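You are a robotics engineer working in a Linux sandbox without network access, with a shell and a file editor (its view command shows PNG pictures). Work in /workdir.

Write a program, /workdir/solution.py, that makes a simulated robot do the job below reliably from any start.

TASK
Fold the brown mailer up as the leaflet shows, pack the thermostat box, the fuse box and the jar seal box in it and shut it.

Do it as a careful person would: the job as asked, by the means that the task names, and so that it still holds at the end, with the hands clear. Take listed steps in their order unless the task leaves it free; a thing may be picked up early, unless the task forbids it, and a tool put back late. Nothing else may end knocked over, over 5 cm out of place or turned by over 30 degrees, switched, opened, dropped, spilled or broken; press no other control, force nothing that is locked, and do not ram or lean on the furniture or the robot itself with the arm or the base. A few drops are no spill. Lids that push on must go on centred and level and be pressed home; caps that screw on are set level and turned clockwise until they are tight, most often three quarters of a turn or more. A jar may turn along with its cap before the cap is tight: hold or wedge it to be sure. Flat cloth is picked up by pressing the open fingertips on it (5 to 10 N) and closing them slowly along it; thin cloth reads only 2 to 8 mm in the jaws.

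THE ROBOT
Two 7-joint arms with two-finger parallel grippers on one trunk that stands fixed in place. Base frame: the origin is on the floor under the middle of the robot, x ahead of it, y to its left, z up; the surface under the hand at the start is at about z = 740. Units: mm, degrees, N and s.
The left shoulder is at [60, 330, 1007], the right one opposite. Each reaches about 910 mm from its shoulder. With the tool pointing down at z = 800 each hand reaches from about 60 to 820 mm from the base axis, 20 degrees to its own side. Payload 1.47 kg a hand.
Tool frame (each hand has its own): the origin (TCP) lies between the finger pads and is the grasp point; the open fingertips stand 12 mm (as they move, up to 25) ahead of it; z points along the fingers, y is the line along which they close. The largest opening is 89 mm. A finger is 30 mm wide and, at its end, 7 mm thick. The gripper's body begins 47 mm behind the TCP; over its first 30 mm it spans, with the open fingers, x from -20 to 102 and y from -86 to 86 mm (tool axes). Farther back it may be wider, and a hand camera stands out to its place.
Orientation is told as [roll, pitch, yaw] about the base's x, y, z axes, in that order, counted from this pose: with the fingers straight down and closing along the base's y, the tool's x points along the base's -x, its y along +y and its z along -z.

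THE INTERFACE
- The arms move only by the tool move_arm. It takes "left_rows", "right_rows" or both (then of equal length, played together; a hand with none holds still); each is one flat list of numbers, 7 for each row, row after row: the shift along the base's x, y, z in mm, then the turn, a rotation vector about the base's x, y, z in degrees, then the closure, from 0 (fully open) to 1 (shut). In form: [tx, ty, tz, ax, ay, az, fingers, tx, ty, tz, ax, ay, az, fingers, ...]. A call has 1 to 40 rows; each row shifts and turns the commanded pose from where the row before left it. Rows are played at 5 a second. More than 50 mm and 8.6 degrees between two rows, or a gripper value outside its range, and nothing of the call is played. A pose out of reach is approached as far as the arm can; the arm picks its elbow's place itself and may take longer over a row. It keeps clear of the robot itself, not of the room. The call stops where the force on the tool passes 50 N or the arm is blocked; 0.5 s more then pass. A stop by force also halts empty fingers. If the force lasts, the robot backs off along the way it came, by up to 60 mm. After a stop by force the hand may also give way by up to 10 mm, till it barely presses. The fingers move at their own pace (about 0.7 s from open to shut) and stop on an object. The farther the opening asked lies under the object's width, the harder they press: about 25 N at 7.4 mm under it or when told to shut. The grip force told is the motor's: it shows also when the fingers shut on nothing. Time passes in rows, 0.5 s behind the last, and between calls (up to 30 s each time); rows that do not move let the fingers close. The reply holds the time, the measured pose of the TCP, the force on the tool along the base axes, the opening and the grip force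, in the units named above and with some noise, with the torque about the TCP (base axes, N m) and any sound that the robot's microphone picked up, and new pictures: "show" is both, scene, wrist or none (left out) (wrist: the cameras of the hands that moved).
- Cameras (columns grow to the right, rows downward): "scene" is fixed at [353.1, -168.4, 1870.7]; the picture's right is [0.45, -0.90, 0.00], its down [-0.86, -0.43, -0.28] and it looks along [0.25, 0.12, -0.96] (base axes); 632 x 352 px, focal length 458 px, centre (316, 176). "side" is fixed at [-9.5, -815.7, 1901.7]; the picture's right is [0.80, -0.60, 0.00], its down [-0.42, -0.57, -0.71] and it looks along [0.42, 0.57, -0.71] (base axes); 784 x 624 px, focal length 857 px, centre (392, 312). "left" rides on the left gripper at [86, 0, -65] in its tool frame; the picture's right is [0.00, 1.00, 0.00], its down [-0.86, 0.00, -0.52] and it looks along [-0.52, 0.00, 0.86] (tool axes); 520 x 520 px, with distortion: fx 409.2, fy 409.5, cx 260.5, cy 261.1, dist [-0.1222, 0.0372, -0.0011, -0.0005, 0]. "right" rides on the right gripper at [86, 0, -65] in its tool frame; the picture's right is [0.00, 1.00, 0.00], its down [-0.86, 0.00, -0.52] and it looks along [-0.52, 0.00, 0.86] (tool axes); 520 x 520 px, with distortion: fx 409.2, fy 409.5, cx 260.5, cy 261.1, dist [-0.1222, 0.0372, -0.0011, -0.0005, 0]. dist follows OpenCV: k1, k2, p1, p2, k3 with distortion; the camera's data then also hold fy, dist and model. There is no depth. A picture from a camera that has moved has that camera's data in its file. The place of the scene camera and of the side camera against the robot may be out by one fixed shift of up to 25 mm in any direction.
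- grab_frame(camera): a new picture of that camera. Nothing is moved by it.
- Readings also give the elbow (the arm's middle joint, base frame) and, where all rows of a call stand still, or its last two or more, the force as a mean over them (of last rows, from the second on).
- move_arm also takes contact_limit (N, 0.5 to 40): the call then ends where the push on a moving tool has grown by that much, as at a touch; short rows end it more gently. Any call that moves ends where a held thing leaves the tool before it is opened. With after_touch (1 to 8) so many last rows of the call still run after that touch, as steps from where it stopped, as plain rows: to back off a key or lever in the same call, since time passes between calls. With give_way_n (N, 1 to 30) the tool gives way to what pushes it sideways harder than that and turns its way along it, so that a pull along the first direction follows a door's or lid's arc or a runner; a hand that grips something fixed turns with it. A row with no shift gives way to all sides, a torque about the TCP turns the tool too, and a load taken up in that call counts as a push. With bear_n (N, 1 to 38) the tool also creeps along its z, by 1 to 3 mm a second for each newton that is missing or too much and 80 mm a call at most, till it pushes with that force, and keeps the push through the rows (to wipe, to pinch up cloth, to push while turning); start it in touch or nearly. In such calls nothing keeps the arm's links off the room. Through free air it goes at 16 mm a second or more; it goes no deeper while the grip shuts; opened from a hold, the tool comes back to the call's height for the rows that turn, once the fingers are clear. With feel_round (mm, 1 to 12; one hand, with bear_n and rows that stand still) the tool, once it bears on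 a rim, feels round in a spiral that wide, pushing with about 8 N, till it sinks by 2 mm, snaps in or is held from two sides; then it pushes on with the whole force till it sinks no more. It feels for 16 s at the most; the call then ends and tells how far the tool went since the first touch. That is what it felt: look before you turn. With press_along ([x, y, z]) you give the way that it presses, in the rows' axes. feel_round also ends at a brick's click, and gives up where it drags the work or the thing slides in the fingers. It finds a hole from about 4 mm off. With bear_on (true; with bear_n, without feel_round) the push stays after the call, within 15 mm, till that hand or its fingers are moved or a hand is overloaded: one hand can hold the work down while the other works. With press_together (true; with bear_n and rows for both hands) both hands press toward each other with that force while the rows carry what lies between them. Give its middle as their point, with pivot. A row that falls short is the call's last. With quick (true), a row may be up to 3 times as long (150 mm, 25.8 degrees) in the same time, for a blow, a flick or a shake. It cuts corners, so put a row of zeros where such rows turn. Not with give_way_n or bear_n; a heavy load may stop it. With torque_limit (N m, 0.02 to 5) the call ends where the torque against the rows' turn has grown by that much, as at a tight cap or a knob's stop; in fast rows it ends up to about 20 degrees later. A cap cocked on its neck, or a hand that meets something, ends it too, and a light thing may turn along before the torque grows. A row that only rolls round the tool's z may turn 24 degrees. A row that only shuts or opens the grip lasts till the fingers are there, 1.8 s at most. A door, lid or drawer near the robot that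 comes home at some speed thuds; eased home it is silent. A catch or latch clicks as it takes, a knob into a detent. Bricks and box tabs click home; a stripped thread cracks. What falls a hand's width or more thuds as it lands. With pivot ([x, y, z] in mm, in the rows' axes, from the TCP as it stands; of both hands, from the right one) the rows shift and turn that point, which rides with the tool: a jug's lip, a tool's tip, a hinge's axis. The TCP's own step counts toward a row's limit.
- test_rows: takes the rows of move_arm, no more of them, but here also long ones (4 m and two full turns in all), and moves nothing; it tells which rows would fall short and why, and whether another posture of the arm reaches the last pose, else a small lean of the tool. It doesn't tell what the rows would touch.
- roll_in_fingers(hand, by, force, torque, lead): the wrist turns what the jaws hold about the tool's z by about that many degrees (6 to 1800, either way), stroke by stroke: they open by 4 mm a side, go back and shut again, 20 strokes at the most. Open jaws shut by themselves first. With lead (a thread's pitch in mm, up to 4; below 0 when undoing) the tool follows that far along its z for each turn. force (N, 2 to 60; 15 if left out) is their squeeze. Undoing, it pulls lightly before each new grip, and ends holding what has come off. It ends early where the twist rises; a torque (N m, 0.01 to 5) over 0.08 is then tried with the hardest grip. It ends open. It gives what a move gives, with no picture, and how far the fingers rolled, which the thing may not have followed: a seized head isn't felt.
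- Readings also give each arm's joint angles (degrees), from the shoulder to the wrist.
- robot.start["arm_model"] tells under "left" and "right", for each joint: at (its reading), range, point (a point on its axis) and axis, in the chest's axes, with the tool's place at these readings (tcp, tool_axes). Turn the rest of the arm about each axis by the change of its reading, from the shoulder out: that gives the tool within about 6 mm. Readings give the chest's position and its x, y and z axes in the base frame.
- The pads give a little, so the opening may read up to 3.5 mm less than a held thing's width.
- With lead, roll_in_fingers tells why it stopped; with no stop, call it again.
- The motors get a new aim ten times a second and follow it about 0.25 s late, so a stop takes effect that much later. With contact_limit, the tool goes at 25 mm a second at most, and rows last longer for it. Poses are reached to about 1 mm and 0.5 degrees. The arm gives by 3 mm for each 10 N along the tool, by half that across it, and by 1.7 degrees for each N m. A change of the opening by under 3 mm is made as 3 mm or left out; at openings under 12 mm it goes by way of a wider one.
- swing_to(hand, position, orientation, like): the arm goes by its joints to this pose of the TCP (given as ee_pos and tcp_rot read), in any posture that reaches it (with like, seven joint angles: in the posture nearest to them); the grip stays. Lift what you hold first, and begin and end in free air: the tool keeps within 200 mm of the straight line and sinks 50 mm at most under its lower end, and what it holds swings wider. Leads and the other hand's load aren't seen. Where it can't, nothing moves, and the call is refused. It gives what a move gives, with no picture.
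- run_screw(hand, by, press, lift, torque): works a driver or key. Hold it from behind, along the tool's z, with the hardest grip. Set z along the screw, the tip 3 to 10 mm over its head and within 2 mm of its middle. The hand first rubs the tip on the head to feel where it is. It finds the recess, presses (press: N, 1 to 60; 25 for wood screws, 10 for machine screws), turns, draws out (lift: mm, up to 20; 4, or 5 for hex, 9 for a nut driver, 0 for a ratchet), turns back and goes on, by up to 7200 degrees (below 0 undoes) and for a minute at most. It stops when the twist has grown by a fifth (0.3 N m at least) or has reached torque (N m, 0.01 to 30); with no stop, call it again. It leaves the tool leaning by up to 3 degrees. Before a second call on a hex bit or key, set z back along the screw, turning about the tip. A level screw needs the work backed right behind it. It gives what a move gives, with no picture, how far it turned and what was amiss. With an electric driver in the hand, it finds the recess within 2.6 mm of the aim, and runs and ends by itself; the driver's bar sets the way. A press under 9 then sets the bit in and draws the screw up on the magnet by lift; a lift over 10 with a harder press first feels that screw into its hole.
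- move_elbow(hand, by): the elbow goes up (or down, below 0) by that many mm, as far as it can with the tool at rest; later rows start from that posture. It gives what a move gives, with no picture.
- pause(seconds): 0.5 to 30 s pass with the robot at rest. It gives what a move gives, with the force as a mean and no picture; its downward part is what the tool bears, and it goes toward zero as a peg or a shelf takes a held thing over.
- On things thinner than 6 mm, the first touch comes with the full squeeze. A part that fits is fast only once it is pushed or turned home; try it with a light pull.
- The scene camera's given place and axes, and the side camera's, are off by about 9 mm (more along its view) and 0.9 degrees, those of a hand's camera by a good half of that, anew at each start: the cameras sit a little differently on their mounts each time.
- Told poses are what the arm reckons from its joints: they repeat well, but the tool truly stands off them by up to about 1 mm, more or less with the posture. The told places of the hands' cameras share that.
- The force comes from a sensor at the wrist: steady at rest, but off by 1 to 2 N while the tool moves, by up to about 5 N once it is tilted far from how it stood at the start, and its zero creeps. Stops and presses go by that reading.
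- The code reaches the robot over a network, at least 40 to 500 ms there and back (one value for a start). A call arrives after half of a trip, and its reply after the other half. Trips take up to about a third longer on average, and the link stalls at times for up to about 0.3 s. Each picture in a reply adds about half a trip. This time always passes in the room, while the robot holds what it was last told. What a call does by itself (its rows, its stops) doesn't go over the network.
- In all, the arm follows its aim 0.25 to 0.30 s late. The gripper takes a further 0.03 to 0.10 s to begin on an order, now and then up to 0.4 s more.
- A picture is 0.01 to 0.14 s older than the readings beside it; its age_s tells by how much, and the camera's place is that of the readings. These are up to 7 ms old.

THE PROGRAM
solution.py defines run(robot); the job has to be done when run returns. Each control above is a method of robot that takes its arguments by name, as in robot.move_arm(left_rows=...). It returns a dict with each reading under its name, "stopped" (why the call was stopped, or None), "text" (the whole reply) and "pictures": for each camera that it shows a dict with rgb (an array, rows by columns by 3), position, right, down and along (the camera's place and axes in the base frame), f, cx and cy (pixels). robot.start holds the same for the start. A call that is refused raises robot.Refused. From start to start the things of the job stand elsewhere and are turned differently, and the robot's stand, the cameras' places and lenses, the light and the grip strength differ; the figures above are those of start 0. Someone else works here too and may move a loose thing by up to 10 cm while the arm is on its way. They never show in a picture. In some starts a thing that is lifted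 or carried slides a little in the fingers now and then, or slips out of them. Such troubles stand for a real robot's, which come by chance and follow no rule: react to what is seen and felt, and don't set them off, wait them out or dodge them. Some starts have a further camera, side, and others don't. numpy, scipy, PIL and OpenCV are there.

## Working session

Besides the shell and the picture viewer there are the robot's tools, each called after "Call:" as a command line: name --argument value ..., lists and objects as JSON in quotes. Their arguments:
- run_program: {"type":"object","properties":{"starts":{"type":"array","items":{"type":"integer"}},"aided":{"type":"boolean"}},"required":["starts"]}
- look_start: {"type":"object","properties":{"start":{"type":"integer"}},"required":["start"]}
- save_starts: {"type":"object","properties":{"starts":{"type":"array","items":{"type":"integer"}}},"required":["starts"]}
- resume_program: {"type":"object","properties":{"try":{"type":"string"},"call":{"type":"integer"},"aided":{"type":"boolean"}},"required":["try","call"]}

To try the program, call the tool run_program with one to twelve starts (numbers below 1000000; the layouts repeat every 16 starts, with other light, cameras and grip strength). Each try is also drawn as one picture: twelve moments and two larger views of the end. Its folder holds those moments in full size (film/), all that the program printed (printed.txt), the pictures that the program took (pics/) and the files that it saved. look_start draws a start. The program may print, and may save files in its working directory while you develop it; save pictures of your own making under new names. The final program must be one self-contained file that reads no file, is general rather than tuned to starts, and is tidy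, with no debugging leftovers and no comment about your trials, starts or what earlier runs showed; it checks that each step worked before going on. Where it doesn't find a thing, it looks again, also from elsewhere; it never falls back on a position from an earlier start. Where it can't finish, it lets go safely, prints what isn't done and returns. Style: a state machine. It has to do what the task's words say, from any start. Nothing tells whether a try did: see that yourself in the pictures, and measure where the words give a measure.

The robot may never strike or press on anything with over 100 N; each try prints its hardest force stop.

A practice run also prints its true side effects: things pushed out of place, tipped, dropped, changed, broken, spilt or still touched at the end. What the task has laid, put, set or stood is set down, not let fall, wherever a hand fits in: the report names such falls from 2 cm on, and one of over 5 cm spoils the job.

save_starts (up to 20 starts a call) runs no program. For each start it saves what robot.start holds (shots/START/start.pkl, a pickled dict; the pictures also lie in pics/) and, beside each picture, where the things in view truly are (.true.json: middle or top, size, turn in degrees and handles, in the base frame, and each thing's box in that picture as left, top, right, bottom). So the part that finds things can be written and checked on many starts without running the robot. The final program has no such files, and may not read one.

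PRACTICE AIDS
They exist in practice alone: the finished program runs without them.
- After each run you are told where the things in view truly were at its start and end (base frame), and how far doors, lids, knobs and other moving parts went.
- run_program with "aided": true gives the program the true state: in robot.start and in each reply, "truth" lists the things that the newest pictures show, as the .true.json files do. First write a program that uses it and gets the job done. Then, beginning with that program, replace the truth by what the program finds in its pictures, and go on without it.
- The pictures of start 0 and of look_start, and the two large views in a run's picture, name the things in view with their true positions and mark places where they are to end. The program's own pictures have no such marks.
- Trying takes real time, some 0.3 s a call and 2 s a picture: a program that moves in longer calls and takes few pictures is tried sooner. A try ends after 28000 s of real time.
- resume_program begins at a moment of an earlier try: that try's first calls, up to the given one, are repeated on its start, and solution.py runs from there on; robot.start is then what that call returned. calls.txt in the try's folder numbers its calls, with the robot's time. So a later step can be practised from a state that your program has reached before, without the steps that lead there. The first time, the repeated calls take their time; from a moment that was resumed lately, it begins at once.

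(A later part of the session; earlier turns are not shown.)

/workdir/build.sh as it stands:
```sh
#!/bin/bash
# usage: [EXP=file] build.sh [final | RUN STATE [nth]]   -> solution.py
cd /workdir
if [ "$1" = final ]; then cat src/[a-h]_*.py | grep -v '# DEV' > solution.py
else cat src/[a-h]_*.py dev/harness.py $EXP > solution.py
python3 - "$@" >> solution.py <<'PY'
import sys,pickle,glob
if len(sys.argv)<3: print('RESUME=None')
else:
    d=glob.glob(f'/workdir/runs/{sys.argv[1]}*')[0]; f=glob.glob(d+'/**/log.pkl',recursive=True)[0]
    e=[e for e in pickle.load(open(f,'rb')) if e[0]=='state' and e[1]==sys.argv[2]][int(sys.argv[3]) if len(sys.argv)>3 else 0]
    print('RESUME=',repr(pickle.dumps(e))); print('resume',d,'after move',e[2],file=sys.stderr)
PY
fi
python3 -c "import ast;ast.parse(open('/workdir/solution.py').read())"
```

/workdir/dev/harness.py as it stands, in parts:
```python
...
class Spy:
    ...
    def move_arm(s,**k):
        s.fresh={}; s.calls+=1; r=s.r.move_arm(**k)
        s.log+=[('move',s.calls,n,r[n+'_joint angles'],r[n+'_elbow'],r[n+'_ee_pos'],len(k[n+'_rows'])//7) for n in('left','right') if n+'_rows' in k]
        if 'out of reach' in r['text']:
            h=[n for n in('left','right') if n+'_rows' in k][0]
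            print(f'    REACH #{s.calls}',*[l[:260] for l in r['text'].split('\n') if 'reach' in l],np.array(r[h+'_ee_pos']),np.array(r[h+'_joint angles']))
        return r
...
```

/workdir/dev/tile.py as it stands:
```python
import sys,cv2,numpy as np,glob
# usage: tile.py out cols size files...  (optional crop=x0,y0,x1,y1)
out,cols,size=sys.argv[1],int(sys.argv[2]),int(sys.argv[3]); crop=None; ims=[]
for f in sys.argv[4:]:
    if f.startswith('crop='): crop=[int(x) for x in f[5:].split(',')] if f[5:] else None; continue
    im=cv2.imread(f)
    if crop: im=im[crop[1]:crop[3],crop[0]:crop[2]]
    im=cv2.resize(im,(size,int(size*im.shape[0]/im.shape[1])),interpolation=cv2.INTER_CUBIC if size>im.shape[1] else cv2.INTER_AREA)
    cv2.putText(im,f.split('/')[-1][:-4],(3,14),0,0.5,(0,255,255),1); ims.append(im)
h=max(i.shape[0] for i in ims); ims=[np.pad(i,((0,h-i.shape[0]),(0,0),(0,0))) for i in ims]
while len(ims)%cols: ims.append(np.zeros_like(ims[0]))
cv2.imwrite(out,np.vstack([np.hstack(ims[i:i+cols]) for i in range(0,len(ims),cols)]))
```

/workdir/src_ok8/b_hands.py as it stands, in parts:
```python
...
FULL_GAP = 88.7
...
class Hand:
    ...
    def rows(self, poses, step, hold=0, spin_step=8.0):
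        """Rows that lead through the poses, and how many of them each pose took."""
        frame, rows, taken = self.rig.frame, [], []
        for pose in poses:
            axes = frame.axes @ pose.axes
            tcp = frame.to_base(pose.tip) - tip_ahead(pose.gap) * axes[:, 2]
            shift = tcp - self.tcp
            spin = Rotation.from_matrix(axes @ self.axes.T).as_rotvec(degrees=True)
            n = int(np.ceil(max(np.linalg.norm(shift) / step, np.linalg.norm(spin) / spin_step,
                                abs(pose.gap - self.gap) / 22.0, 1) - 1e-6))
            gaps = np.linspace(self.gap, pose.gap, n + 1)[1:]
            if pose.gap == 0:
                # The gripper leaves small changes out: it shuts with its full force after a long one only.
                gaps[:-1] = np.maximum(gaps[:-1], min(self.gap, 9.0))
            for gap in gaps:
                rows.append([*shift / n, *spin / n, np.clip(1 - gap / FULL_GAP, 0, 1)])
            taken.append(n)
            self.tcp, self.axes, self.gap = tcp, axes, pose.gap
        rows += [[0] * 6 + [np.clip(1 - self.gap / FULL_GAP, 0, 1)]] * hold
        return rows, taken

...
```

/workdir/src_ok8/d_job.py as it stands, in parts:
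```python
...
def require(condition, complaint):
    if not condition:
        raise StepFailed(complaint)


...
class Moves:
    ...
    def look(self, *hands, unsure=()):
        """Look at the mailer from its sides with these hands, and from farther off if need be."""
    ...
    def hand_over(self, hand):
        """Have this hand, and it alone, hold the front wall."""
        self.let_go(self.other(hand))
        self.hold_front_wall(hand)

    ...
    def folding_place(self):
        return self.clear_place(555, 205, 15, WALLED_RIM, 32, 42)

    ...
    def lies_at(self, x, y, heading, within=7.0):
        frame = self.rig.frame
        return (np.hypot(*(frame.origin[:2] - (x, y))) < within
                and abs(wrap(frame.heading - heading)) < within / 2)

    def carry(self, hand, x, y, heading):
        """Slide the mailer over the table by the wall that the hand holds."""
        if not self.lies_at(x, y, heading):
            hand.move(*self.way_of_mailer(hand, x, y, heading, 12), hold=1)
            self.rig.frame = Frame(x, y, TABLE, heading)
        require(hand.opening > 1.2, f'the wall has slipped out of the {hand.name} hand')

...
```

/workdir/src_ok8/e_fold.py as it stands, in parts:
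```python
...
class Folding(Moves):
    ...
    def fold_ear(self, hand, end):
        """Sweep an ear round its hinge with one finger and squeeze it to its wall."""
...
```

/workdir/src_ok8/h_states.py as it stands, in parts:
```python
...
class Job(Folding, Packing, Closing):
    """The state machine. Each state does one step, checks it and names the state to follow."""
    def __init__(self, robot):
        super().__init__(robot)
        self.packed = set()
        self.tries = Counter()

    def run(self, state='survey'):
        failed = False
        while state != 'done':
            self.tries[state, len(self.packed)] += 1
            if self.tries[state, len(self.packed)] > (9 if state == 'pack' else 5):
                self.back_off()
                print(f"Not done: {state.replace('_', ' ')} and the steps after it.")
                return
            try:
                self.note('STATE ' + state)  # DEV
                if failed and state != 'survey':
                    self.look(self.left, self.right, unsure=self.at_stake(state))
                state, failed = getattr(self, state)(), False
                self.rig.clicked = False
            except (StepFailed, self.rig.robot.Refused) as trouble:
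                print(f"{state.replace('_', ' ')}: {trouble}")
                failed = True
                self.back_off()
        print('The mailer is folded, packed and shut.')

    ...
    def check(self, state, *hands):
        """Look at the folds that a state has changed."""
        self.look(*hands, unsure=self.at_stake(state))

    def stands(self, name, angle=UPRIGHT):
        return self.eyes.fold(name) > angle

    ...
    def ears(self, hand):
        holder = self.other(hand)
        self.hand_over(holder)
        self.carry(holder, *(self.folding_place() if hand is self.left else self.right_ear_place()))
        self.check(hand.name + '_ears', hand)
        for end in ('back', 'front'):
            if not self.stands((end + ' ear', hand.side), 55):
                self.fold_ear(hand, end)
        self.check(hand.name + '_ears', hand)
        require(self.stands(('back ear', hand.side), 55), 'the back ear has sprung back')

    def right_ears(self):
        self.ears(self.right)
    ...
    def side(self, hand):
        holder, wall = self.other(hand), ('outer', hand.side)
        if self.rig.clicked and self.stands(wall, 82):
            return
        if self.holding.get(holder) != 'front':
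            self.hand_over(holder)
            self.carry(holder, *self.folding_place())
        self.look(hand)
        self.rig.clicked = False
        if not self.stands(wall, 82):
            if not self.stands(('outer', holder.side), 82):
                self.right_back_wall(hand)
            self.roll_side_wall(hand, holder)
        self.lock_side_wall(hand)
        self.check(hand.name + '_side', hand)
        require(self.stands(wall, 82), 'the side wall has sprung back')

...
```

View /workdir/runs/109_start333/film.png

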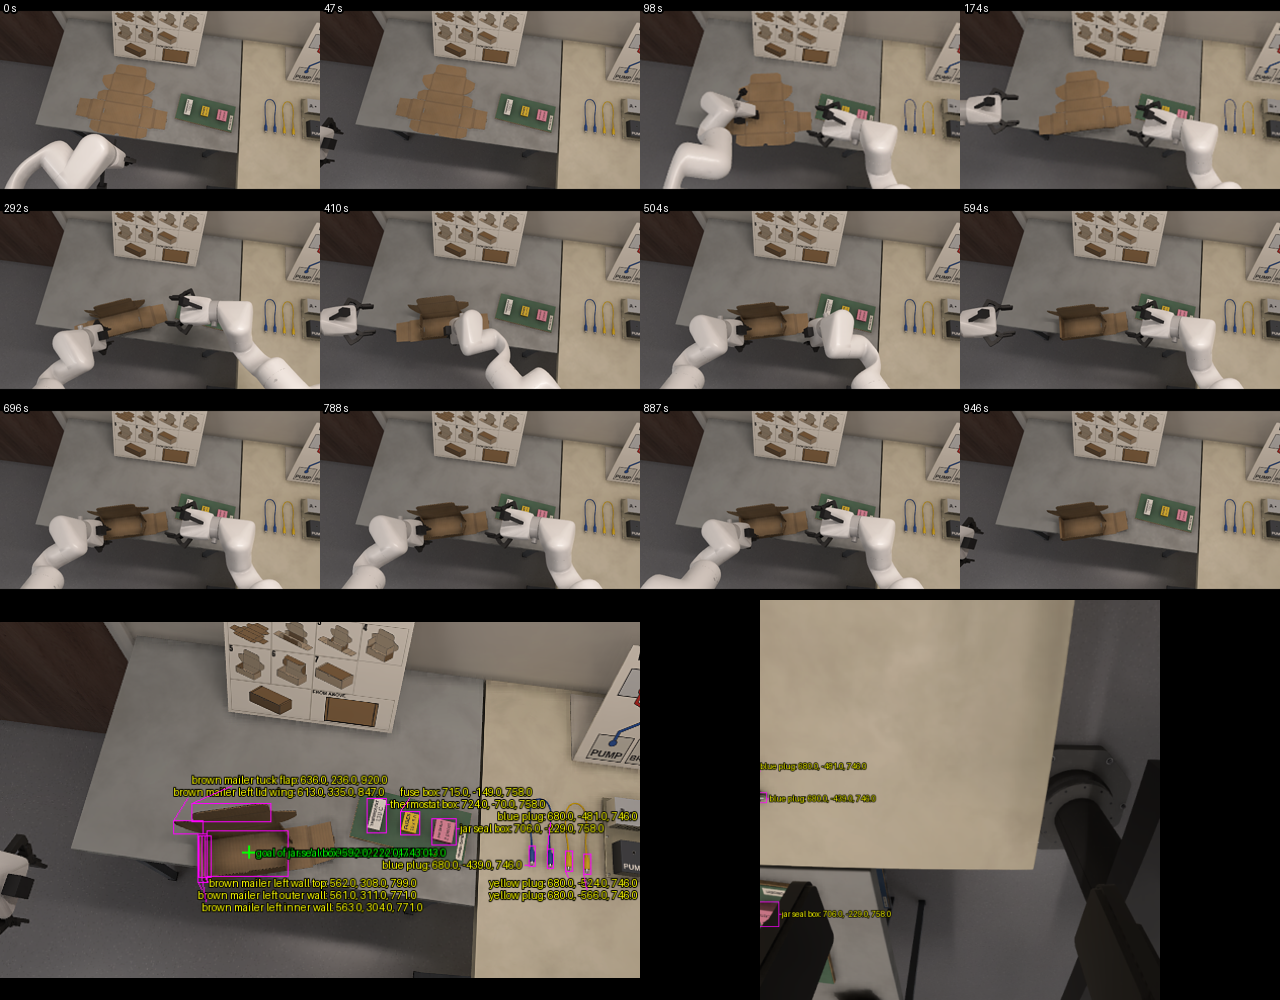

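```bash
cd /workdir && for d in runs/109_*; do echo "== $d"; grep -E " g [0-9]+" $d/full.txt | awk '{for(i=1;i<=NF;i++){if($i=="g")g=$(i+1); if($i=="gap")gap=$(i+1)}; if(g<14 && gap<30 && $1!="back") print}' | cut -c1-100 | head -8;  grep -E "^pinch.*\[13[0-9]\.|^90 " $d/full.txt | cut -c1-90; done
```

```text
== runs/109_start321
wing squeezed t=748 #359 r [ 46.1 -56.4 113.4] F [ 0.6 -1.6 -0.7] gap 11.3 g 2 
wing squeezed t=799 #385 l [ 47.9  56.  114.1] F [ 0.1 -0.8  0. ] gap 11.3 g 1 
tuck squeezed t=840 #409 l [ 45.6   0.2 127.6] F [-0.2 -0.4 -1.3] gap 15.2 g 4 
pinch t=160 #79 l [131.4  89.5  10.1] F [-1.  -3.3  0.2] gap 2.7 g 17 
90 t=190 #92 l [46.5 94.5 85. ] F [-0.1 -2.4 -1. ] gap 3.1 g 17 
== runs/109_start322
gripped t=550 #247 r [ 142.8 -375.1   17.1] F [-0.3  0.1 -0.3] gap 27.5 g 13 
over t=560 #253 r [ 2.9  5.4 82.6] F [-0.4 -0.3  0. ] gap 27.5 g 13 
down t=568 #255 r [ 3.5  4.8 14. ] F [0.7 0.2 1. ] gap 27.5 g 13 
wing squeezed t=727 #323 r [ 45.  -56.4 113.2] F [-0.   1.9  1. ] gap 11.2 g 2 
wing squeezed t=789 #351 l [ 47.1  57.  113.6] F [-0.  -2.3  0.6] gap 10.8 g 2 
tuck squeezed t=834 #375 l [ 43.9   0.2 127.2] F [-0.2 -0.2 -0.7] gap 16.0 g 4 
90 t=199 #89 l [46.1 95.  84.1] F [-0.1 -0.9 -0.7] gap 3.2 g 17 
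== runs/109_start325
pinch t=179 #79 l [131.2  89.5  10.6] F [-1.3 -2.6  0.2] gap 3.3 g 6 
90 t=210 #91 l [47.4 94.7 84.7] F [-0.4 -1.5  0.8] gap 5.2 g 8 
gripped t=778 #335 r [  99.5 -339.    18. ] F [-0.  -0.4  0.3] gap 29.2 g 0 
wing squeezed t=996 #417 r [ 47.  -56.7 113.8] F [0.7 1.9 0. ] gap 10.7 g 1 
wing squeezed t=1059 #445 l [ 48.5  56.2 113.4] F [-1.  -0.7 -0.6] gap 10.7 g 1 
tuck squeezed t=1104 #469 l [ 45.6  -0.3 127. ] F [ 0.2  0.1 -0.9] gap 14.4 g 4 
pinch t=179 #79 l [131.2  89.5  10.6] F [-1.3 -2.6  0.2] gap 3.3 g 6 
90 t=210 #91 l [47.4 94.7 84.7] F [-0.4 -1.5  0.8] gap 5.2 g 8 
90 t=349 #150 l [47.4 94.6 83.4] F [-0.1  0.  -0.1] gap 3.0 g 25 
== runs/109_start331
wing squeezed t=744 #349 r [ 45.5 -57.6 113. ] F [-0.2  0.7  0.3] gap 10.8 g 2 
wing squeezed t=802 #378 l [ 47.6  56.  113.4] F [ 0.5 -1.2  0.1] gap 7.2 g 1 
tuck squeezed t=844 #402 l [ 43.8   0.6 127. ] F [-0.1  0.  -0.7] gap 15.2 g 3 
tuck squeezed t=939 #448 l [-8.4  0.3 96.7] F [ 1.9  0.  -1.2] gap 15.5 g 4 
pinch t=187 #92 l [131.4  89.5  11.4] F [-1.6 -3.7  0. ] gap 2.8 g 25 
90 t=214 #104 l [46.7 95.4 84.9] F [-0.1 -1.5 -0.9] gap 3.2 g 25 
== runs/109_start332
gripped t=701 #304 r [ -34.  -339.4   18.6] F [-0.2 -0.1  0.2] gap 27.5 g 11 
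over t=711 #310 r [ 3.1  4.9 82.9] F [-0.2 -0.2  0. ] gap 27.5 g 11 
down t=719 #312 r [ 3.2  5.  10.6] F [-0.  -0.2  0.8] gap 27.5 g 11 
wing squeezed t=794 #342 r [ 46.3 -56.4 113. ] F [0.2 1.7 1.7] gap 10.8 g 2 
wing squeezed t=858 #371 l [ 48.2  56.5 112.9] F [-0.9 -1.5 -0.3] gap 11.2 g 1 
tuck squeezed t=905 #395 l [ 46.7   0.4 126.7] F [0.8 0.  0.1] gap 15.1 g 3 
pinch t=202 #90 l [130.6  88.4  10.7] F [-3.4 -2.4  0.1] gap 3.2 g 18 
90 t=234 #103 l [46.6 95.3 84.7] F [-0.9 -0.   0.1] gap 3.2 g 18 
== runs/109_start333
pinch t=213 #88 l [131.6  89.2  10.7] F [-0.7 -3.   1.3] gap 3.3 g 4 
90 t=244 #101 l [47.7 95.  85.3] F [-1.4  0.5 -0.9] gap 6.3 g 7 
pinch t=213 #88 l [131.6  89.2  10.7] F [-0.7 -3.   1.3] gap 3.3 g 4 
90 t=244 #101 l [47.7 95.  85.3] F [-1.4  0.5 -0.9] gap 6.3 g 7 
== runs/109_start334
pinch t=205 #94 l [131.4  89.3  10.1] F [-1.3 -3.6  0.1] gap 3.1 g 10 
90 t=236 #107 l [46.5 94.2 84.7] F [-0.  -2.1 -0.4] gap 3.1 g 10 
over t=895 #387 r [ 1.9  5.5 82.7] F [-0.1  0.   0.4] gap 27.5 g 13 
wing squeezed t=976 #419 r [ 45.6 -56.7 113.4] F [0.6 1.5 0. ] gap 7.6 g 2 
wing squeezed t=1032 #445 l [ 47.2  55.9 114.1] F [2.  0.7 0.1] gap 11.1 g 2 
tuck squeezed t=1078 #469 l [ 45.    0.4 127. ] F [ 0.2 -0.3 -0.6] gap 14.7 g 4 
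pinch t=205 #94 l [131.4  89.3  10.1] F [-1.3 -3.6  0.1] gap 3.1 g 10 
90 t=236 #107 l [46.5 94.2 84.7] F [-0.  -2.1 -0.4] gap 3.1 g 10 
90 t=386 #169 l [47.2 96.  83.5] F [1.8 0.5 0. ] gap 2.7 g 25 
== runs/109_start335
pinch t=197 #82 l [131.4  89.3  11.3] F [-1.3 -2.5  0.1] gap 3.2 g 6 
90 t=228 #94 l [46.8 94.6 85.6] F [-0.2 -1.6 -0.9] gap 5.8 g 7 
wing squeezed t=831 #337 r [ 47.2 -56.7 113.7] F [-0.4 -0.5  0.2] gap 7.6 g 2 
wing squeezed t=897 #365 l [ 47.2  56.2 113. ] F [ 1.8 -0.1 -1.7] gap 10.8 g 2 
tuck squeezed t=932 #384 l [ 46.4   0.4 126.5] F [-0.2  0.1 -1. ] gap 15.5 g 4 
pinch t=197 #82 l [131.4  89.3  11.3] F [-1.3 -2.5  0.1] gap 3.2 g 6 
90 t=228 #94 l [46.8 94.6 85.6] F [-0.2 -1.6 -0.9] gap 5.8 g 7 
```

```bash
cd /workdir && cat > dev/exp.py <<'E'

VERBOSE=True
def run2(self,state):
    rb=self.rig.robot
    def go(gaps):
        rows=[x for g in gaps for x in [0,0,0,0,0,0,float(np.clip(1-g/FULL_GAP,0,1))]]
        r=rb.move_arm(left_rows=rows); return r['left_finger_gap'],r['left_grasp_force']
    for name,pre,seq in (('14:9.3,9,0',14,[9.3,9,0,0,0,0]),('14:0',14,[0,0,0,0]),('14:14,14,0',14,[14,14,0,0,0,0]),('20:0',20,[0,0,0,0]),('26:0',26,[0,0,0,0]),('26:13,0',26,[13,0,0,0,0]),('14:0 only',14,[0])):
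        out=[]
        for k in range(7):
            a=go([pre]*3); b=go(seq); out.append(f'{a[0]:.0f}>{b[0]:.1f}/{b[1]:.0f}')
        print(name,*out)
Job.run=run2
E
EXP=dev/exp.py ./build.sh 105_start216 back_wall
```

```text
resume /workdir/runs/105_start216 after move 65
```

Call:
resume_program --try "105_start216" --call 88

```text
start 216: the program ran to its end; ended at 357 s after 98 calls; force stops 0; side effects: parcel left dust is still touched; parcel right inner is still touched; picture: runs/110_start216/film.png
truly, at the start (base frame, mm): brown mailer middle [583.0, 247.0, 741.0], turned -88.0 degrees; thermostat box middle [773.0, -192.0, 758.0], turned -116.0 degrees; brown mailer inside top [587.0, 248.0, 743.0], turned -88.0 degrees; fuse box middle [701.0, -157.0, 758.0], turned -116.0 degrees; jar seal box middle [629.0, -122.0, 758.0], turned -116.0 degrees; brown mailer front wall middle [505.0, 245.0, 741.0], turned to -0.0 degrees (shut 90.0, open 0.0); brown mailer right front ear middle [510.0, 134.0, 741.0], turned to -0.0 degrees (shut 90.0, open 0.0); brown mailer left front ear middle [503.0, 356.0, 741.0], turned to -0.0 degrees (shut 90.0, open 0.0); brown mailer right outer wall middle [587.0, 125.0, 741.0], turned to -0.0 degrees (shut 90.0, open 0.0); brown mailer left outer wall middle [579.0, 370.0, 741.0], turned to -0.0 degrees (shut 90.0, open 0.0); brown mailer right wall top middle [588.0, 93.0, 741.0], turned to -0.0 degrees (shut 90.0, open 0.0); brown mailer left wall top middle [578.0, 402.0, 741.0], turned to -0.0 degrees (shut 90.0, open 0.0); brown mailer back wall middle [661.0, 250.0, 741.0], turned to -0.0 degrees (shut 90.0, open 0.0); brown mailer right inner wall middle [589.0, 61.0, 741.0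], turned to 0.0 degrees (shut 90.0, open 0.0); brown mailer left inner wall middle [577.0, 434.0, 741.0], turned to -0.0 degrees (shut 90.0, open 0.0); brown mailer right back ear middle [663.0, 139.0, 741.0], turned to 0.0 degrees (shut 90.0, open 0.0)
truly, at the end (base frame, mm): brown mailer middle [550.0, 210.0, 750.0], turned -65.0 degrees; thermostat box middle [773.0, -192.0, 758.0], turned -116.0 degrees; brown mailer inside top [553.0, 212.0, 751.0], turned -65.0 degrees; fuse box middle [701.0, -157.0, 758.0], turned -116.0 degrees; jar seal box middle [629.0, -122.0, 758.0], turned -116.0 degrees; brown mailer right inner wall middle [629.0, 42.0, 741.0], turned to 1.3 degrees (shut 90.0, open 0.0); brown mailer left lid wing middle [567.0, 324.0, 859.0], turned to -9.6 degrees (shut 90.0, open 0.0); brown mailer left back ear middle [555.0, 333.0, 783.0], turned to 0.3 degrees (shut 90.0, open 0.0); brown mailer right wall top middle [616.0, 70.0, 742.0], turned to 1.0 degrees (shut 90.0, open 0.0); brown mailer right outer wall middle [602.0, 99.0, 743.0], turned to 1.3 degrees (shut 90.0, open 0.0); brown mailer left outer wall middle [498.0, 321.0, 757.0], turned to -0.0 degrees (shut 90.0, open 0.0); brown mailer right front ear middle [546.0, 84.0, 770.0], turned to -12.1 degrees (shut 90.0, open 0.0); brown mailer left wall top middle [484.0, 350.0, 759.0], turned to 0.0 degrees (shut 90.0, open 0.0); brown mailer right back ear middle [650.0, 133.0, 769.0], turned to -1.1 degrees (shut 90.0, open 0.0); brown mailer lid middle [607.0, 230.0, 852.0], turned to 23.8 degrees (shut 90.0, open 0.0); brown mailer left inner wall middle [471.0, 378.0, 761.0], turned to 0.0 degrees (shut 90.0, open 0.0)
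truly, parts that move: brown mailer front wall turns from 90 (shut) to 0 (open) degrees: -0 at the start, -0 to 148.2 on the way, 82.8 at the end; brown mailer right front ear turns from 90 (shut) to 0 (open) degrees: -0 at the start, -31.7 to -0 on the way, -12.1 at the end; brown mailer left front ear turns from 90 (shut) to 0 (open) degrees: -0 at the start, -31.7 to -0 on the way, -12.2 at the end; brown mailer right outer wall turns from 90 (shut) to 0 (open) degrees: -0 at the start, -3.8 to 6.3 on the way, 1.3 at the end; brown mailer left outer wall turns from 90 (shut) to 0 (open) degrees: -0 at the start, -0 to 0.5 on the way, -0 at the end; brown mailer right wall top turns from 90 (shut) to 0 (open) degrees: -0 at the start, -0.2 to 1.3 on the way, 1 at the end; brown mailer left wall top turns from 90 (shut) to 0 (open) degrees: -0 at the start, -0.1 to -0 on the way, 0 at the end; brown mailer back wall turns from 90 (shut) to 0 (open) degrees: -0 at the start, -0 to 76.4 on the way, 73.5 at the end
14:9.3,9,0 15>9.1/5 14>3.1/16 14>3.1/19 14>3.1/18 14>3.1/18 14>3.1/18 14>3.1/18
14:0 14>3.1/25 14>3.1/25 14>3.1/25 14>3.1/25 14>3.1/25 14>3.1/25 14>3.1/25
14:14,14,0 14>3.1/25 14>3.1/25 14>3.1/25 14>3.1/25 14>3.1/25 14>3.1/25 14>3.1/25
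20:0 20>3.1/25 20>3.1/25 20>3.1/25 20>3.1/25 20>3.1/25 20>3.1/25 20>3.1/25
26:0 26>3.1/25 26>3.1/24 26>3.1/25 26>3.1/25 26>3.1/25 26>3.1/25 26>3.1/24
26:13,0 26>3.1/25 26>3.1/25 26>3.1/25 26>3.1/25 26>3.1/25 26>3.1/25 26>3.1/25
14:0 only 14>3.1/25 14>3.1/25 14>3.1/25 14>3.1/25 14>3.1/25 14>3.1/25 14>3.1/24
```

```bash
cd /workdir && python3 - <<'E'
p='src/b_hands.py'; s=open(p).read()
s=s.replace("min(self.gap, 9.0))","min(self.gap, 14.0))")
open(p,'w').write(s)
p='src/h_states.py'; s=open(p).read()
s=s.replace("""        self.tries = Counter()

    def run(self, state='survey'):
        failed = False
        while""","""        self.tries = Counter()
        self.retrying = False

    def run(self, state='survey'):
        while""")
s=s.replace("if failed and state != 'survey':","if self.retrying and state != 'survey':")
s=s.replace("state, failed = getattr(self, state)(), False","state, self.retrying = getattr(self, state)(), False")
s=s.replace("                failed = True\n","                self.retrying = True\n")
s=s.replace("""        self.check(hand.name + '_ears', hand)
        for end in ('back', 'front'):
            if not self.stands((end + ' ear', hand.side), 55):
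                self.fold_ear(hand, end)
        self.check(hand.name + '_ears', hand)
""","""        self.check(hand.name + '_ears', hand)
        frame = self.rig.frame
        for end in ('back', 'front'):
            if self.retrying or not self.stands((end + ' ear', hand.side), 55):
                self.fold_ear(hand, end)
        self.check(hand.name + '_ears', hand)
        require(self.lies_at(*frame.origin[:2], frame.heading, 6), 'the mailer has slid away from the hand')
""")
s=s.replace("""        if self.holding.get(holder) != 'front':
            self.hand_over(holder)
            self.carry(holder, *self.folding_place())
        self.look(hand)
""","""        if self.retrying and not self.stands(wall, 30):
            # An ear that still stands out keeps the wall down.
            self.ears(hand)
        self.hand_over(holder)
        self.carry(holder, *self.folding_place())
        self.look(hand)
""")
open(p,'w').write(s)
E
cat > dev/exp.py <<'E'

VERBOSE=True
Job.slide_to_boxes=lambda s:'done'
_run=Job.run
def run2(self,state):
    self.retrying=True; self.tries[state,0]=1
    _run(self,state)
Job.run=run2
E
EXP=dev/exp.py ./build.sh 109_start333 right_side 1
for d in runs/109_* runs/105_*; do awk '/STATE right_ears/,/STATE left_side/' $d/full.txt | grep -E "eRB|eLB" | sed -E 's/.*\[([^]]*)\].*/\1/' | tr '\n' '|'; echo; done
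```

```text
554.8 204.8   2.6|554.6 204.6   2.7|554.8 203.8  15. |554.5 203.9  15. |
553.5 204.1   2.7|553.2 204.3   2.8|555.  203.9  14.6|554.8 204.4  14.7|
553.8 207.5   2.9|553.3 207.3   3.3|557.4 202.7  14.8|556.9 202.8  15. |
554.7 226.5   3.1|553.7 226.7   3.3|554.4 229.1  14.8|554.5 229.1  15.1|
556.  205.2   3.4|556.1 205.4   3.2|555.3 205.2  15.1|555.  205.1  15.3|
590.4 205.6   3.2|589.4 222.7   3.3|589.7 221.   14.8|589.5 221.2  14.9|
555.6 231.2   3.2|555.2 231.8   3.7|556.1 244.   15.3|555.7 244.5  15.3|
555.  206.5   2.7|554.3 206.2   2.7|556.6 203.8  14.8|556.6 204.4  15. |
556.4 206.6   3. |556.  206.    3.2|556.1 203.1  15.2|556.1 203.7  15.4|
589.9 206.8   2.8|589.2 206.5   2.9|591.3 204.4  14.9|591.  204.7  14.8|
555.7 205.6   3.2|555.9 205.9   3.6|556.2 204.7  14.9|555.8 205.2  15.1|
553.3 202.9   2.1|552.8 203.    2.4|556.8 204.5  14.8|556.8 204.6  14.8|
553.1 205.8   2.9|553.5 205.9   3. |556.8 202.9  15.2|556.9 203.2  15.2|
558.1 207.1   3.1|557.6 207.1   3.3|554.7 204.5  15.1|554.9 204.8  15.1|
549.  279.5   3. |549.  279.5   3.1|529.1 205.   15.2|528.7 205.4  15.2|
555.5 206.3   2.8|555.8 206.    3. |555.4 208.9  15.1|555.2 209.4  15.4|resume /workdir/runs/109_start333 after move 239
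```

Call:
resume_program --try "109_start333" --call 239

```text
start 333: the program ran to its end; ended at 709 s after 59 calls; force stops 1, the hardest at 50 N; side effects: parcel front is still touched; picture: runs/111_start333/film.png
truly, at the start (base frame, mm): brown mailer middle [655.0, 239.0, 741.0], turned -91.0 degrees; thermostat box middle [724.0, -70.0, 758.0], turned -7.0 degrees; brown mailer inside top [659.0, 239.0, 743.0], turned -91.0 degrees; fuse box middle [715.0, -149.0, 758.0], turned -7.0 degrees; jar seal box middle [706.0, -229.0, 758.0], turned -7.0 degrees; brown mailer right front ear middle [575.0, 130.0, 741.0], turned to -0.0 degrees (shut 90.0, open 0.0); brown mailer front wall middle [577.0, 241.0, 741.0], turned to 0.0 degrees (shut 90.0, open 0.0); yellow plug middle [680.0, -566.0, 746.0], turned 90.0 degrees; brown mailer left front ear middle [581.0, 352.0, 741.0], turned to -0.0 degrees (shut 90.0, open 0.0); brown mailer right outer wall middle [652.0, 117.0, 741.0], turned to -0.0 degrees (shut 90.0, open 0.0); yellow plug middle [680.0, -524.0, 746.0], turned 90.0 degrees; brown mailer right wall top middle [651.0, 85.0, 741.0], turned to -0.0 degrees (shut 90.0, open 0.0); brown mailer right inner wall middle [650.0, 53.0, 741.0], turned to -0.0 degrees (shut 90.0, open 0.0); blue plug middle [680.0, -481.0, 746.0], turned 90.0 degrees; machine base middle [751.0, -750.0, 763.0], turned -90.0 degrees; brown mailer left outer wall middle [658.0, 362.0, 741.0], turned to -0.0 degrees (shut 90.0, open 0.0)
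truly, at the end (base frame, mm): brown mailer middle [588.0, 218.0, 742.0], turned -75.0 degrees; thermostat box middle [724.0, -70.0, 758.0], turned -7.0 degrees; brown mailer inside top [592.0, 219.0, 744.0], turned -75.0 degrees; fuse box middle [715.0, -149.0, 758.0], turned -7.0 degrees; jar seal box middle [706.0, -229.0, 758.0], turned -7.0 degrees; brown mailer front wall middle [540.0, 206.0, 771.0], turned to 89.3 degrees (shut 90.0, open 0.0); brown mailer left front ear middle [538.0, 298.0, 771.0], turned to 89.4 degrees (shut 90.0, open 0.0); brown mailer left wall top middle [565.0, 305.0, 801.0], turned to 94.0 degrees (shut 90.0, open 0.0); brown mailer left inner wall middle [566.0, 302.0, 772.0], turned to 85.3 degrees (shut 90.0, open 0.0); brown mailer left outer wall middle [564.0, 309.0, 772.0], turned to 89.5 degrees (shut 90.0, open 0.0); brown mailer left back ear middle [591.0, 312.0, 770.0], turned to 89.4 degrees (shut 90.0, open 0.0); brown mailer back wall middle [635.0, 231.0, 771.0], turned to 90.1 degrees (shut 90.0, open 0.0); brown mailer lid middle [635.0, 230.0, 848.0], turned to -0.0 degrees (shut 90.0, open 0.0); brown mailer right front ear middle [584.0, 124.0, 769.0], turned to 89.4 degrees (shut 90.0, open 0.0); brown mailer left lid wing middle [615.0, 330.0, 849.0], turned to -18.1 degrees (shut 90.0, open 0.0); brown mailer right inner wall middle [610.0, 135.0, 771.0], turned to 84.9 degrees (shut 90.0, open 0.0)
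truly, parts that move: brown mailer right front ear turns from 90 (shut) to 0 (open) degrees: -0 at the start, -22.3 to 156.8 on the way, 89.4 at the end; brown mailer front wall turns from 90 (shut) to 0 (open) degrees: 0 at the start, 0 to 144.7 on the way, 89.3 at the end; brown mailer left front ear turns from 90 (shut) to 0 (open) degrees: -0 at the start, -22.3 to 156.4 on the way, 89.4 at the end; brown mailer right outer wall turns from 90 (shut) to 0 (open) degrees: -0 at the start, -3.5 to 90.4 on the way, 89.5 at the end; brown mailer right wall top turns from 90 (shut) to 0 (open) degrees: -0 at the start, -0.1 to 98.9 on the way, 94.4 at the end; brown mailer right inner wall turns from 90 (shut) to 0 (open) degrees: -0 at the start, -1.6 to 105.3 on the way, 84.9 at the end; brown mailer left outer wall turns from 90 (shut) to 0 (open) degrees: -0 at the start, -0.7 to 90.4 on the way, 89.5 at the end; brown mailer left wall top turns from 90 (shut) to 0 (open) degrees: -0 at the start, -0 to 98.4 on the way, 94 at the end
STATE right_side t=572 #239 
    SWING left t=584 [ -18.5   27.5  -45.2   95.5   63.5  116.1 -136.8] -> [ -20.9   26.8  -42.    95.5   62.6  115.  -136.6] [ 0.2  0.1 -0.7] None
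    see p1 slr [588.8 221.6  15.3] err  0.95 RO=5 RT=6 RI=5
    see p4 sl [586.8 221.3  15.7] err  0.92 
pinch t=611 #253 l [-48.7  29.3  31.1] F [-1.6 -0.3  0.5] gap 2.7 g 21 
    see p6 sr [590.4 206.    3.1] err  0.93 eRB=85
   ear back [ 0.2 -1.  -0.4]
   ear front [-0.2 -0.9 -0.2]
    see p8 sr [590.1 205.1   3. ] err  0.96 eRB=85
    see p10 sr [589.2 219.4  15.2] err  0.96 
tilted t=668 #281 r [  -2.3 -239.5   41. ] F [-1.3 -0.6  0.3] gap 0.0 g 20 
level t=672 #283 l [-50.2  29.5  31.8] F [-1.9 -0.6  0.5] gap 2.7 g 21 
rolled t=689 #288 r [ -1.4 -90.6  31.9] F [-0.7 -1.3  4.1] gap 10.8 g 24 
touched t=699 #293 r [ -3.1 -88.2  69.2] F [0.  0.  0.5] gap 0.0 g 18 ['heard: click']
pressed t=701 #294 r [ -0.7 -86.4  67.4] F [-10.6  -2.4  25.5] gap 0.0 g 18 
    see p12 sr [589.3 218.8  14.8] err  0.96 RO=86 RT=94 RI=85
STATE slide_to_boxes t=708 #298 
The mailer is folded, packed and shut.
```

```bash
cd /workdir && for d in runs/105_* runs/109_*; do echo -n "${d: -3} "; grep -E "TK=|wR=|wL=[5-9]|^66|^led in|^fingers shut|^borne|^lid pressed" $d/full.txt | head -8 | sed -E 's/.*(TK=[0-9]+|wR=[0-9]+|wL=[0-9]+).*/\1/; s/ t=[0-9]+ #[0-9]+ l//; s/gap.*//; s/ +/ /g' | tr '\n' ' '; echo; done
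```

```text
208 TK=62 wR=90 wL=90 66 [-16.5 -0.7 76.6] F [-2.1 0.4 4.2]  led in [-36.7 -1. 71.5] F [1.1 0.3 4.7]  fingers shut [-5.7 -0.2 62. ] F [-0.1 0.3 1. ]  borne [-4. -0.9 57.9] F [-7.3 4. 21.5]  lid pressed [-25.6 -1.1 57.1] F [-3.4 1.7 17.1]  
211 TK=62 wR=90 wL=91 66 [-16.2 0.1 77.2] F [-0.7 -0.8 4.4]  led in [-36.5 0.4 70.7] F [0.5 0.4 3.9]  fingers shut [-6. 0.2 61.5] F [ 0.1 -0.2 1.9]  borne [-4.6 -0.1 58.1] F [-7.9 1.8 22.2]  lid pressed [-26.8 -1. 57. ] F [-6.1 1.5 17.9]  
212 TK=63 wR=85 wL=90 66 [-16.4 -0.4 76.6] F [-0.9 -0.5 3.7]  led in [-36.1 0.2 71. ] F [0.8 1.3 4.4]  fingers shut [-5.8 0.2 61. ] F [0.6 0.1 1.5]  borne [-4.8 -0.5 58.2] F [-8.4 3.4 22.3]  lid pressed [-26.1 -1. 57.3] F [-6.2 2.7 17.8]  
214 TK=61 wR=89 wL=90 66 [-15.8 -0.6 77.6] F [-1.4 0.7 4.9]  led in [-35.7 0.2 70.8] F [1.6 1. 4.9]  fingers shut [-5.4 0.8 61.1] F [ 0.3 -0. 0.8]  borne [-3.6 -0.2 58. ] F [-7.7 3.6 22.4]  lid pressed [-25.7 -0.8 56.7] F [-5.3 2.5 18.5]  
215 TK=63 wR=95 wL=90 66 [-16.3 -1. 77.9] F [-0.8 -0.1 4.5]  led in [-35.8 -0.4 71.6] F [1.6 0.6 4.8]  fingers shut [-6.2 1.2 61. ] F [-0.3 0.2 0.5]  borne [-3.4 -0.4 58.3] F [-6.8 3.8 21.9]  lid pressed [-26.2 -1.1 56.9] F [-5.9 2.3 18.2]  
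216 
217 TK=61 wR=90 wL=88 66 [-15.9 -1.6 77.1] F [-0.9 -0.5 3. ]  led in [-36.3 -0.8 70.9] F [1. 0.7 5.5]  fingers shut [-6.1 -0.4 61.1] F [ 0.6 -0.5 1.6]  borne [-4. -1.4 57.8] F [-7.8 4. 22.5]  lid pressed [-27.2 -0.6 56.7] F [-6.7 3.9 19. ]  
218 TK=63 wR=90 wL=91 66 [-15.7 -1.2 78.6] F [-1.4 -0. 5.3]  led in [-35.5 -0.3 71.5] F [2. 0.6 5.1]  fingers shut [-4.9 -1.2 64.7] F [-0.5 -0.5 6.7]  borne [-4. -1.1 63. ] F [-7.1 3.1 23.5]  lid pressed [-26. -0.6 63.9] F [-5. 3.5 17.8]  
321 TK=61 wR=88 wL=90 66 [-15.4 -0.6 77.3] F [-2. -0. 4.7]  led in [-36.1 -0.2 71.6] F [1.1 0.4 4.3]  fingers shut [-5.4 0.7 61.4] F [0.9 0.6 1.7]  borne [-2.8 -0.4 57.7] F [-6.6 3.5 21.1]  lid pressed [-26.8 -1. 56.4] F [-4.7 2.5 17. ]  
322 TK=62 wR=90 wL=90 66 [-15.9 -1.4 77.8] F [-1.5 -0.3 5.5]  led in [-36.1 -0. 71.1] F [0.5 1.4 4.8]  fingers shut [-5.6 0.6 61.2] F [ 0.6 -0. 1.9]  borne [-4.1 -0.2 58.1] F [-6.4 3.7 21.9]  lid pressed [-26. -0.8 56.6] F [-5.5 2.7 17.5]  
325 TK=62 wR=89 wL=90 66 [-16.4 -1.8 77.4] F [-1. -0.3 4.6]  led in [-35.7 -0.6 71.2] F [1.1 0.8 4.6]  fingers shut [-5.1 -0.5 60.8] F [0.5 0.1 1.8]  borne [-3.2 -1.5 58. ] F [-7.1 3.8 23.4]  lid pressed [-25.5 -1.1 56.9] F [-5.9 3.1 18.2]  
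331 TK=60 wR=90 wL=90 66 [-15.5 -0.4 77.8] F [-1.3 0.1 5.4]  led in [-35. 0.2 72.5] F [2.2 0.4 5.5]  fingers shut [-4.9 -0.6 64.4] F [ 0.5 -0.2 6.2]  borne [-4.4 -0.7 62.7] F [-6.1 3.2 21.5]  lid pressed [-26.9 -1.4 63.7] F [-6. 3.1 17. ]  
332 TK=62 wR=90 wL=89 66 [-15.9 -0.5 77.8] F [-1.7 1.1 5.6]  led in [-35.5 0.3 70.2] F [1.1 1.5 4.8]  fingers shut [-5.5 0.2 60.8] F [0.3 0.1 1.3]  borne [-4.3 -0.6 57.9] F [-7.1 4.3 23.4]  lid pressed [-26.6 -0.5 56.4] F [-6.5 2.8 18.5]  
333 
334 TK=63 wR=95 wL=90 66 [-16.6 -0.7 76.9] F [-1.7 -1.4 3.8]  led in [-37.2 0. 71.1] F [1.1 0.5 3.9]  fingers shut [-6.7 0.2 61.2] F [ 1. -0.4 1.9]  borne [-4.9 -0.6 57.7] F [-6.8 2.5 22.5]  lid pressed [-25. -0.8 56.5] F [-5.7 2.8 18.5]  
335 TK=63 wR=90 wL=91 66 [-15.2 -1.4 77.5] F [-2.2 1. 6.1]  led in [-35.6 -0.5 70.8] F [ 1.3 -0.3 4.8]  fingers shut [-5.5 0.7 60.4] F [-0.1 0.1 0.8]  borne [-3.1 -0.6 58.5] F [-7.3 3.9 21.5]  lid pressed [-26.2 -1.2 57.3] F [-6.3 2.5 17.7]  
```

```bash
cd /workdir && grep -A22 "STATE shut" runs/109_start331/full.txt | grep -v SWING | cut -c1-110 | head -24; ls runs/109_start331/pics | tail -42 | grep png | tr '\n' ' '
```

```text
STATE shut t=808 #383 
    see p84 slr [568.9 133.1   2.9] err  0.93 
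    see p87 sl [569.3 131.8   3. ] err  0.96 
tuck entered t=842 #401 l [ 43.1  -0.1 122.9] F [-0.8 -0.1  3.1] gap 54.5 g 1 
tuck squeezed t=844 #402 l [ 43.8   0.6 127. ] F [-0.1  0.  -0.7] gap 15.2 g 3 
66 t=852 #404 l [-15.5  -0.4  77.8] F [-1.3  0.1  5.4] gap 38.0 g 3 
led in t=856 #406 l [-35.    0.2  72.5] F [2.2 0.4 5.5] gap 64.8 g 3 
fingers shut t=860 #407 l [-4.9 -0.6 64.4] F [ 0.5 -0.2  6.2] gap 0.0 g 22 
borne t=862 #408 l [-4.4 -0.7 62.7] F [-6.1  3.2 21.5] gap 0.0 g 22 
    see p89 sl [564.1 129.9   2.3] err  0.88 
lid pressed t=875 #417 l [-26.9  -1.4  63.7] F [-6.   3.1 17. ] gap 0.0 g 22 
shut: the lid does not go down
STATE shut t=896 #424 
    see p91 slr [564.4 131.2   2.2] err  0.94 TK=68 LID=52
    see p94 slr [564.4 131.1   2.2] err  0.94 
pin t=927 #440 r [ 21.6 -87.   62.9] F [ 0.7  0.7 21.7] gap 0.0 g 22 
    see p97 sl [565.7 132.    2.3] err  0.99 
tuck entered t=938 #447 l [-5.6  0.6 94.1] F [-1.8 -0.2  0.7] gap 54.5 g 1 
tuck squeezed t=939 #448 l [-8.4  0.3 96.7] F [ 1.9  0.  -1.2] gap 15.5 g 4 
66 t=947 #450 l [-15.6  -0.2  76.5] F [-1.7  0.9  2.2] gap 36.5 g 2 
led in t=952 #453 l [-35.   -0.7  71.1] F [ 1.1 -0.   3.4] gap 64.0 g 1 
fingers shut t=956 #454 l [-4.9  0.5 62. ] F [-0.  -0.3  0.7] gap 0.0 g 22 
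borne t=958 #455 l [-3.  -0.3 57.9] F [-7.4  3.6 23.1] gap 0.0 g 22 
    see p99 sl [568.  127.8   2.3] err  0.96 
419_left.png 429_scene.png 430_left.png 431_right.png 433_scene.png 434_left.png 448_scene.png 449_left.png 463_scene.png 464_left.png 465_right.png 466_scene.png 467_left.png 468_right.png 479_scene.png 480_left.png 494_scene.png 495_left.png 506_scene.png 507_left.png 508_right.png 
```

```bash
cd /workdir && P=runs/109_start331/pics; python3 dev/tile.py /tmp/t.png 3 420 $P/449_left.png $P/464_left.png $P/465_right.png
```

```text
(no output)
```

View /tmp/t.png

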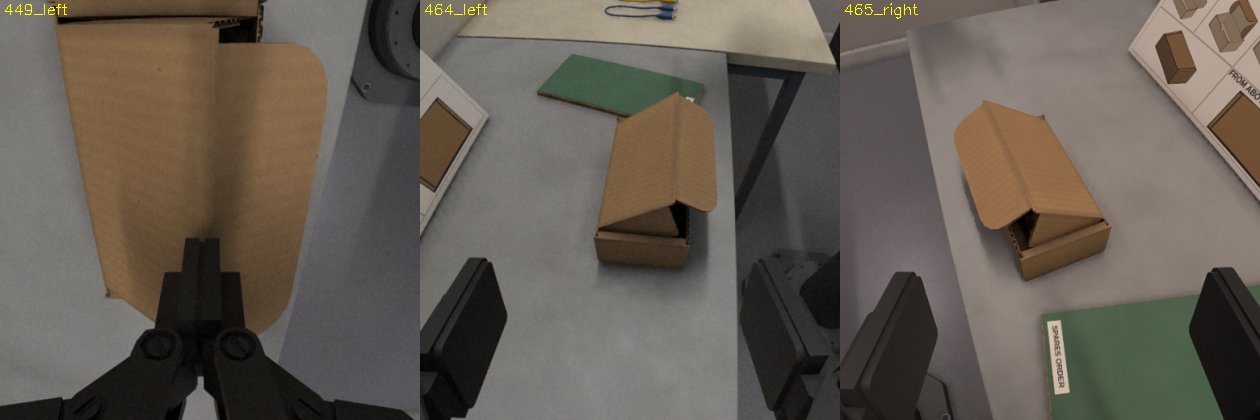

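```bash
cd /workdir && rm -rf src_ok9 && cp -r src src_ok9 && ./build.sh final && wc -l solution.py && awk 'length>119{print FILENAME": "FNR": "length}' solution.py; python3 -m pyflakes solution.py 2>&1 | head; grep -n -i -E "DEV|note\(|truth|open\(|pickle|sounds|share" solution.py; sed -n 1,140p solution.py
```

```text
1750 solution.py
python3.13: No module named pyflakes
595:    """The share of a model's outline in sight that has an edge within about 2 mm."""
798:        state, share = fit(MAILER, state, LOOSE, sights)
799:        if share > 0.6:
801:        return share > 0.6
836:        state, share = settle(sights, guess, unsure)
838:            if share > 0.8:
841:            state, share = max((state, share), settle(sights, guess, unsure), key=lambda pair: pair[1])
842:        if share > 0.6:
844:        return share > 0.6
863:                    box, share = self.fit_box(name, guess, view, {**LOOSE, 'z': 0.5})
864:                    if share > 0.45:
865:                        fits.append((share - astray / 200, box))
870:        box, share = self.fit_box(name, box, view, LOOSE)
871:        return box if share > 0.35 else None
877:# ---------------------------------------------------------------------------------- shared moves
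"""Fold a FEFCO 0427 mailer, pack three small boxes into it and shut it.

Places are given in the mailer's frame unless told otherwise: u runs from the front wall to the
back wall, v to the left and w up from the table, with the origin under the middle of the bottom.
Units are mm, degrees and N.
"""
import itertools
import re
from collections import Counter, namedtuple

import cv2
import numpy as np
from scipy import ndimage, optimize
from scipy.spatial.transform import Rotation


class StepFailed(Exception):
    """A step of the job did not work."""


# ---------------------------------------------------------------------------------- geometry

U, V, W = np.eye(3)
FINGERS_DOWN = np.diag([-1.0, 1.0, -1.0])
LEFT, RIGHT = 1, -1
TABLE = 740.0


def vec(*parts):
    return np.array(parts, float)


def unit(a):
    return np.asarray(a, float) / np.linalg.norm(a)


def cos_sin(angle):
    return np.cos(np.radians(angle)), np.sin(np.radians(angle))


def wrap(angle, period=360.0):
    return (angle + period / 2) % period - period / 2


def azimuth(a):
    return np.degrees(np.arctan2(a[1], a[0]))


def turn(axis, angle):
    return Rotation.from_rotvec(unit(axis) * np.radians(angle)).as_matrix()


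def upright(yaw, toward=0.0, lean=0.0):
    """Tool axes for fingers that point down, the gripper's body leaning toward an azimuth."""
    c, s = cos_sin(toward)
    return turn((-s, c, 0), lean) @ turn(W, yaw) @ FINGERS_DOWN


class Frame:
    """An upright frame that stands on the table."""

    def __init__(self, x, y, z, heading):
        self.origin = vec(x, y, z)
        self.heading = wrap(heading)
        self.axes = turn(W, heading)

    def to_base(self, points):
        return np.asarray(points, float) @ self.axes.T + self.origin

    def from_base(self, points):
        return (np.asarray(points, float) - self.origin) @ self.axes


# ---------------------------------------------------------------------------------- the blank

CARD = 2.8
Panel = namedtuple('Panel', 'parent hinge outward outline')


def rectangle(u0, u1, v0, v1):
    return [(u0, v0), (u1, v0), (u1, v1), (u0, v1)]


def blank_panels():
    """The panels of the flat blank. Each folds upward about a line across its outward way."""
    ear = [(52, 90), (52, 133), (55, 136), (88, 136), (103, 111), (103.5, 90)]
    wing = [(108.5, 83), (110, 92), (116, 103), (124, 112), (134, 121), (145, 128), (154, 132.5),
            (174, 132.5), (178, 131), (192.5, 92), (194.5, 83)]
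    inner = [(-46, 158), (-43.5, 215), (43.5, 215), (46, 158)]
    tuck = [(202.5, -78.3), (237, -78.3), (250, -73), (255, -60), (255, 60), (250, 73),
            (237, 78.3), (202.5, 78.3)]
    panels = {
        'bottom': Panel(None, None, None, rectangle(-49, 49, -93, 93)),
        'front': Panel('bottom', (-49, 0), -U, rectangle(-107.7, -49, -90, 90)),
        'back': Panel('bottom', (49, 0), U, rectangle(49, 107.5, -90, 90)),
        'lid': Panel('back', (107.5, 0), U, rectangle(107.5, 202.5, -83, 83)),
        'tuck': Panel('lid', (202.5, 0), U, tuck),
    }
    for s in (LEFT, RIGHT):
        def side_panel(parent, hinge, outline, way=1):
            return Panel(parent, (0, s * hinge), s * V, [(way * u, s * v) for u, v in outline])
        panels['front ear', s] = side_panel('front', 90, ear, -1)
        panels['back ear', s] = side_panel('back', 90, ear)
        panels['outer', s] = side_panel('bottom', 93, rectangle(-51, 51, 93, 151.3))
        panels['top', s] = side_panel(('outer', s), 151.3, rectangle(-46, 46, 151.3, 158))
        panels['inner', s] = side_panel(('top', s), 158, inner)
        panels['wing', s] = side_panel('lid', 81, wing)
    return panels


PANELS = blank_panels()


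def panel_pose(name, folds):
    """The turn and the shift that take a panel from the flat blank to its folded place."""
    panel = PANELS[name]
    if panel.parent is None:
        return np.eye(3), np.zeros(3)
    axes, shift = panel_pose(panel.parent, folds)
    hinge = vec(*panel.hinge, CARD / 2)
    fold = turn(np.cross(panel.outward, W), folds.get(name, 0.0))
    return axes @ fold, shift + axes @ (hinge - fold @ hinge)


def panel_point(name, folds, u, v, above=0.0):
    """Where a point of the flat blank lies once it is folded; above is from the card's middle."""
    axes, shift = panel_pose(name, folds)
    return axes @ vec(u, v, CARD / 2 + above) + shift


# ---------------------------------------------------------------------------------- the contents

Kind = namedtuple('Kind', 'length width height slot shades')
ITEMS = {'thermostat box': Kind(76, 28, 17, 5, ('white', 'shaded white')),
         'fuse box': Kind(46, 34, 16, 46, ('yellow',)),
         'jar seal box': Kind(50, 44, 16, -41, ('pink',))}


# ---------------------------------------------------------------------------------- the hands
```

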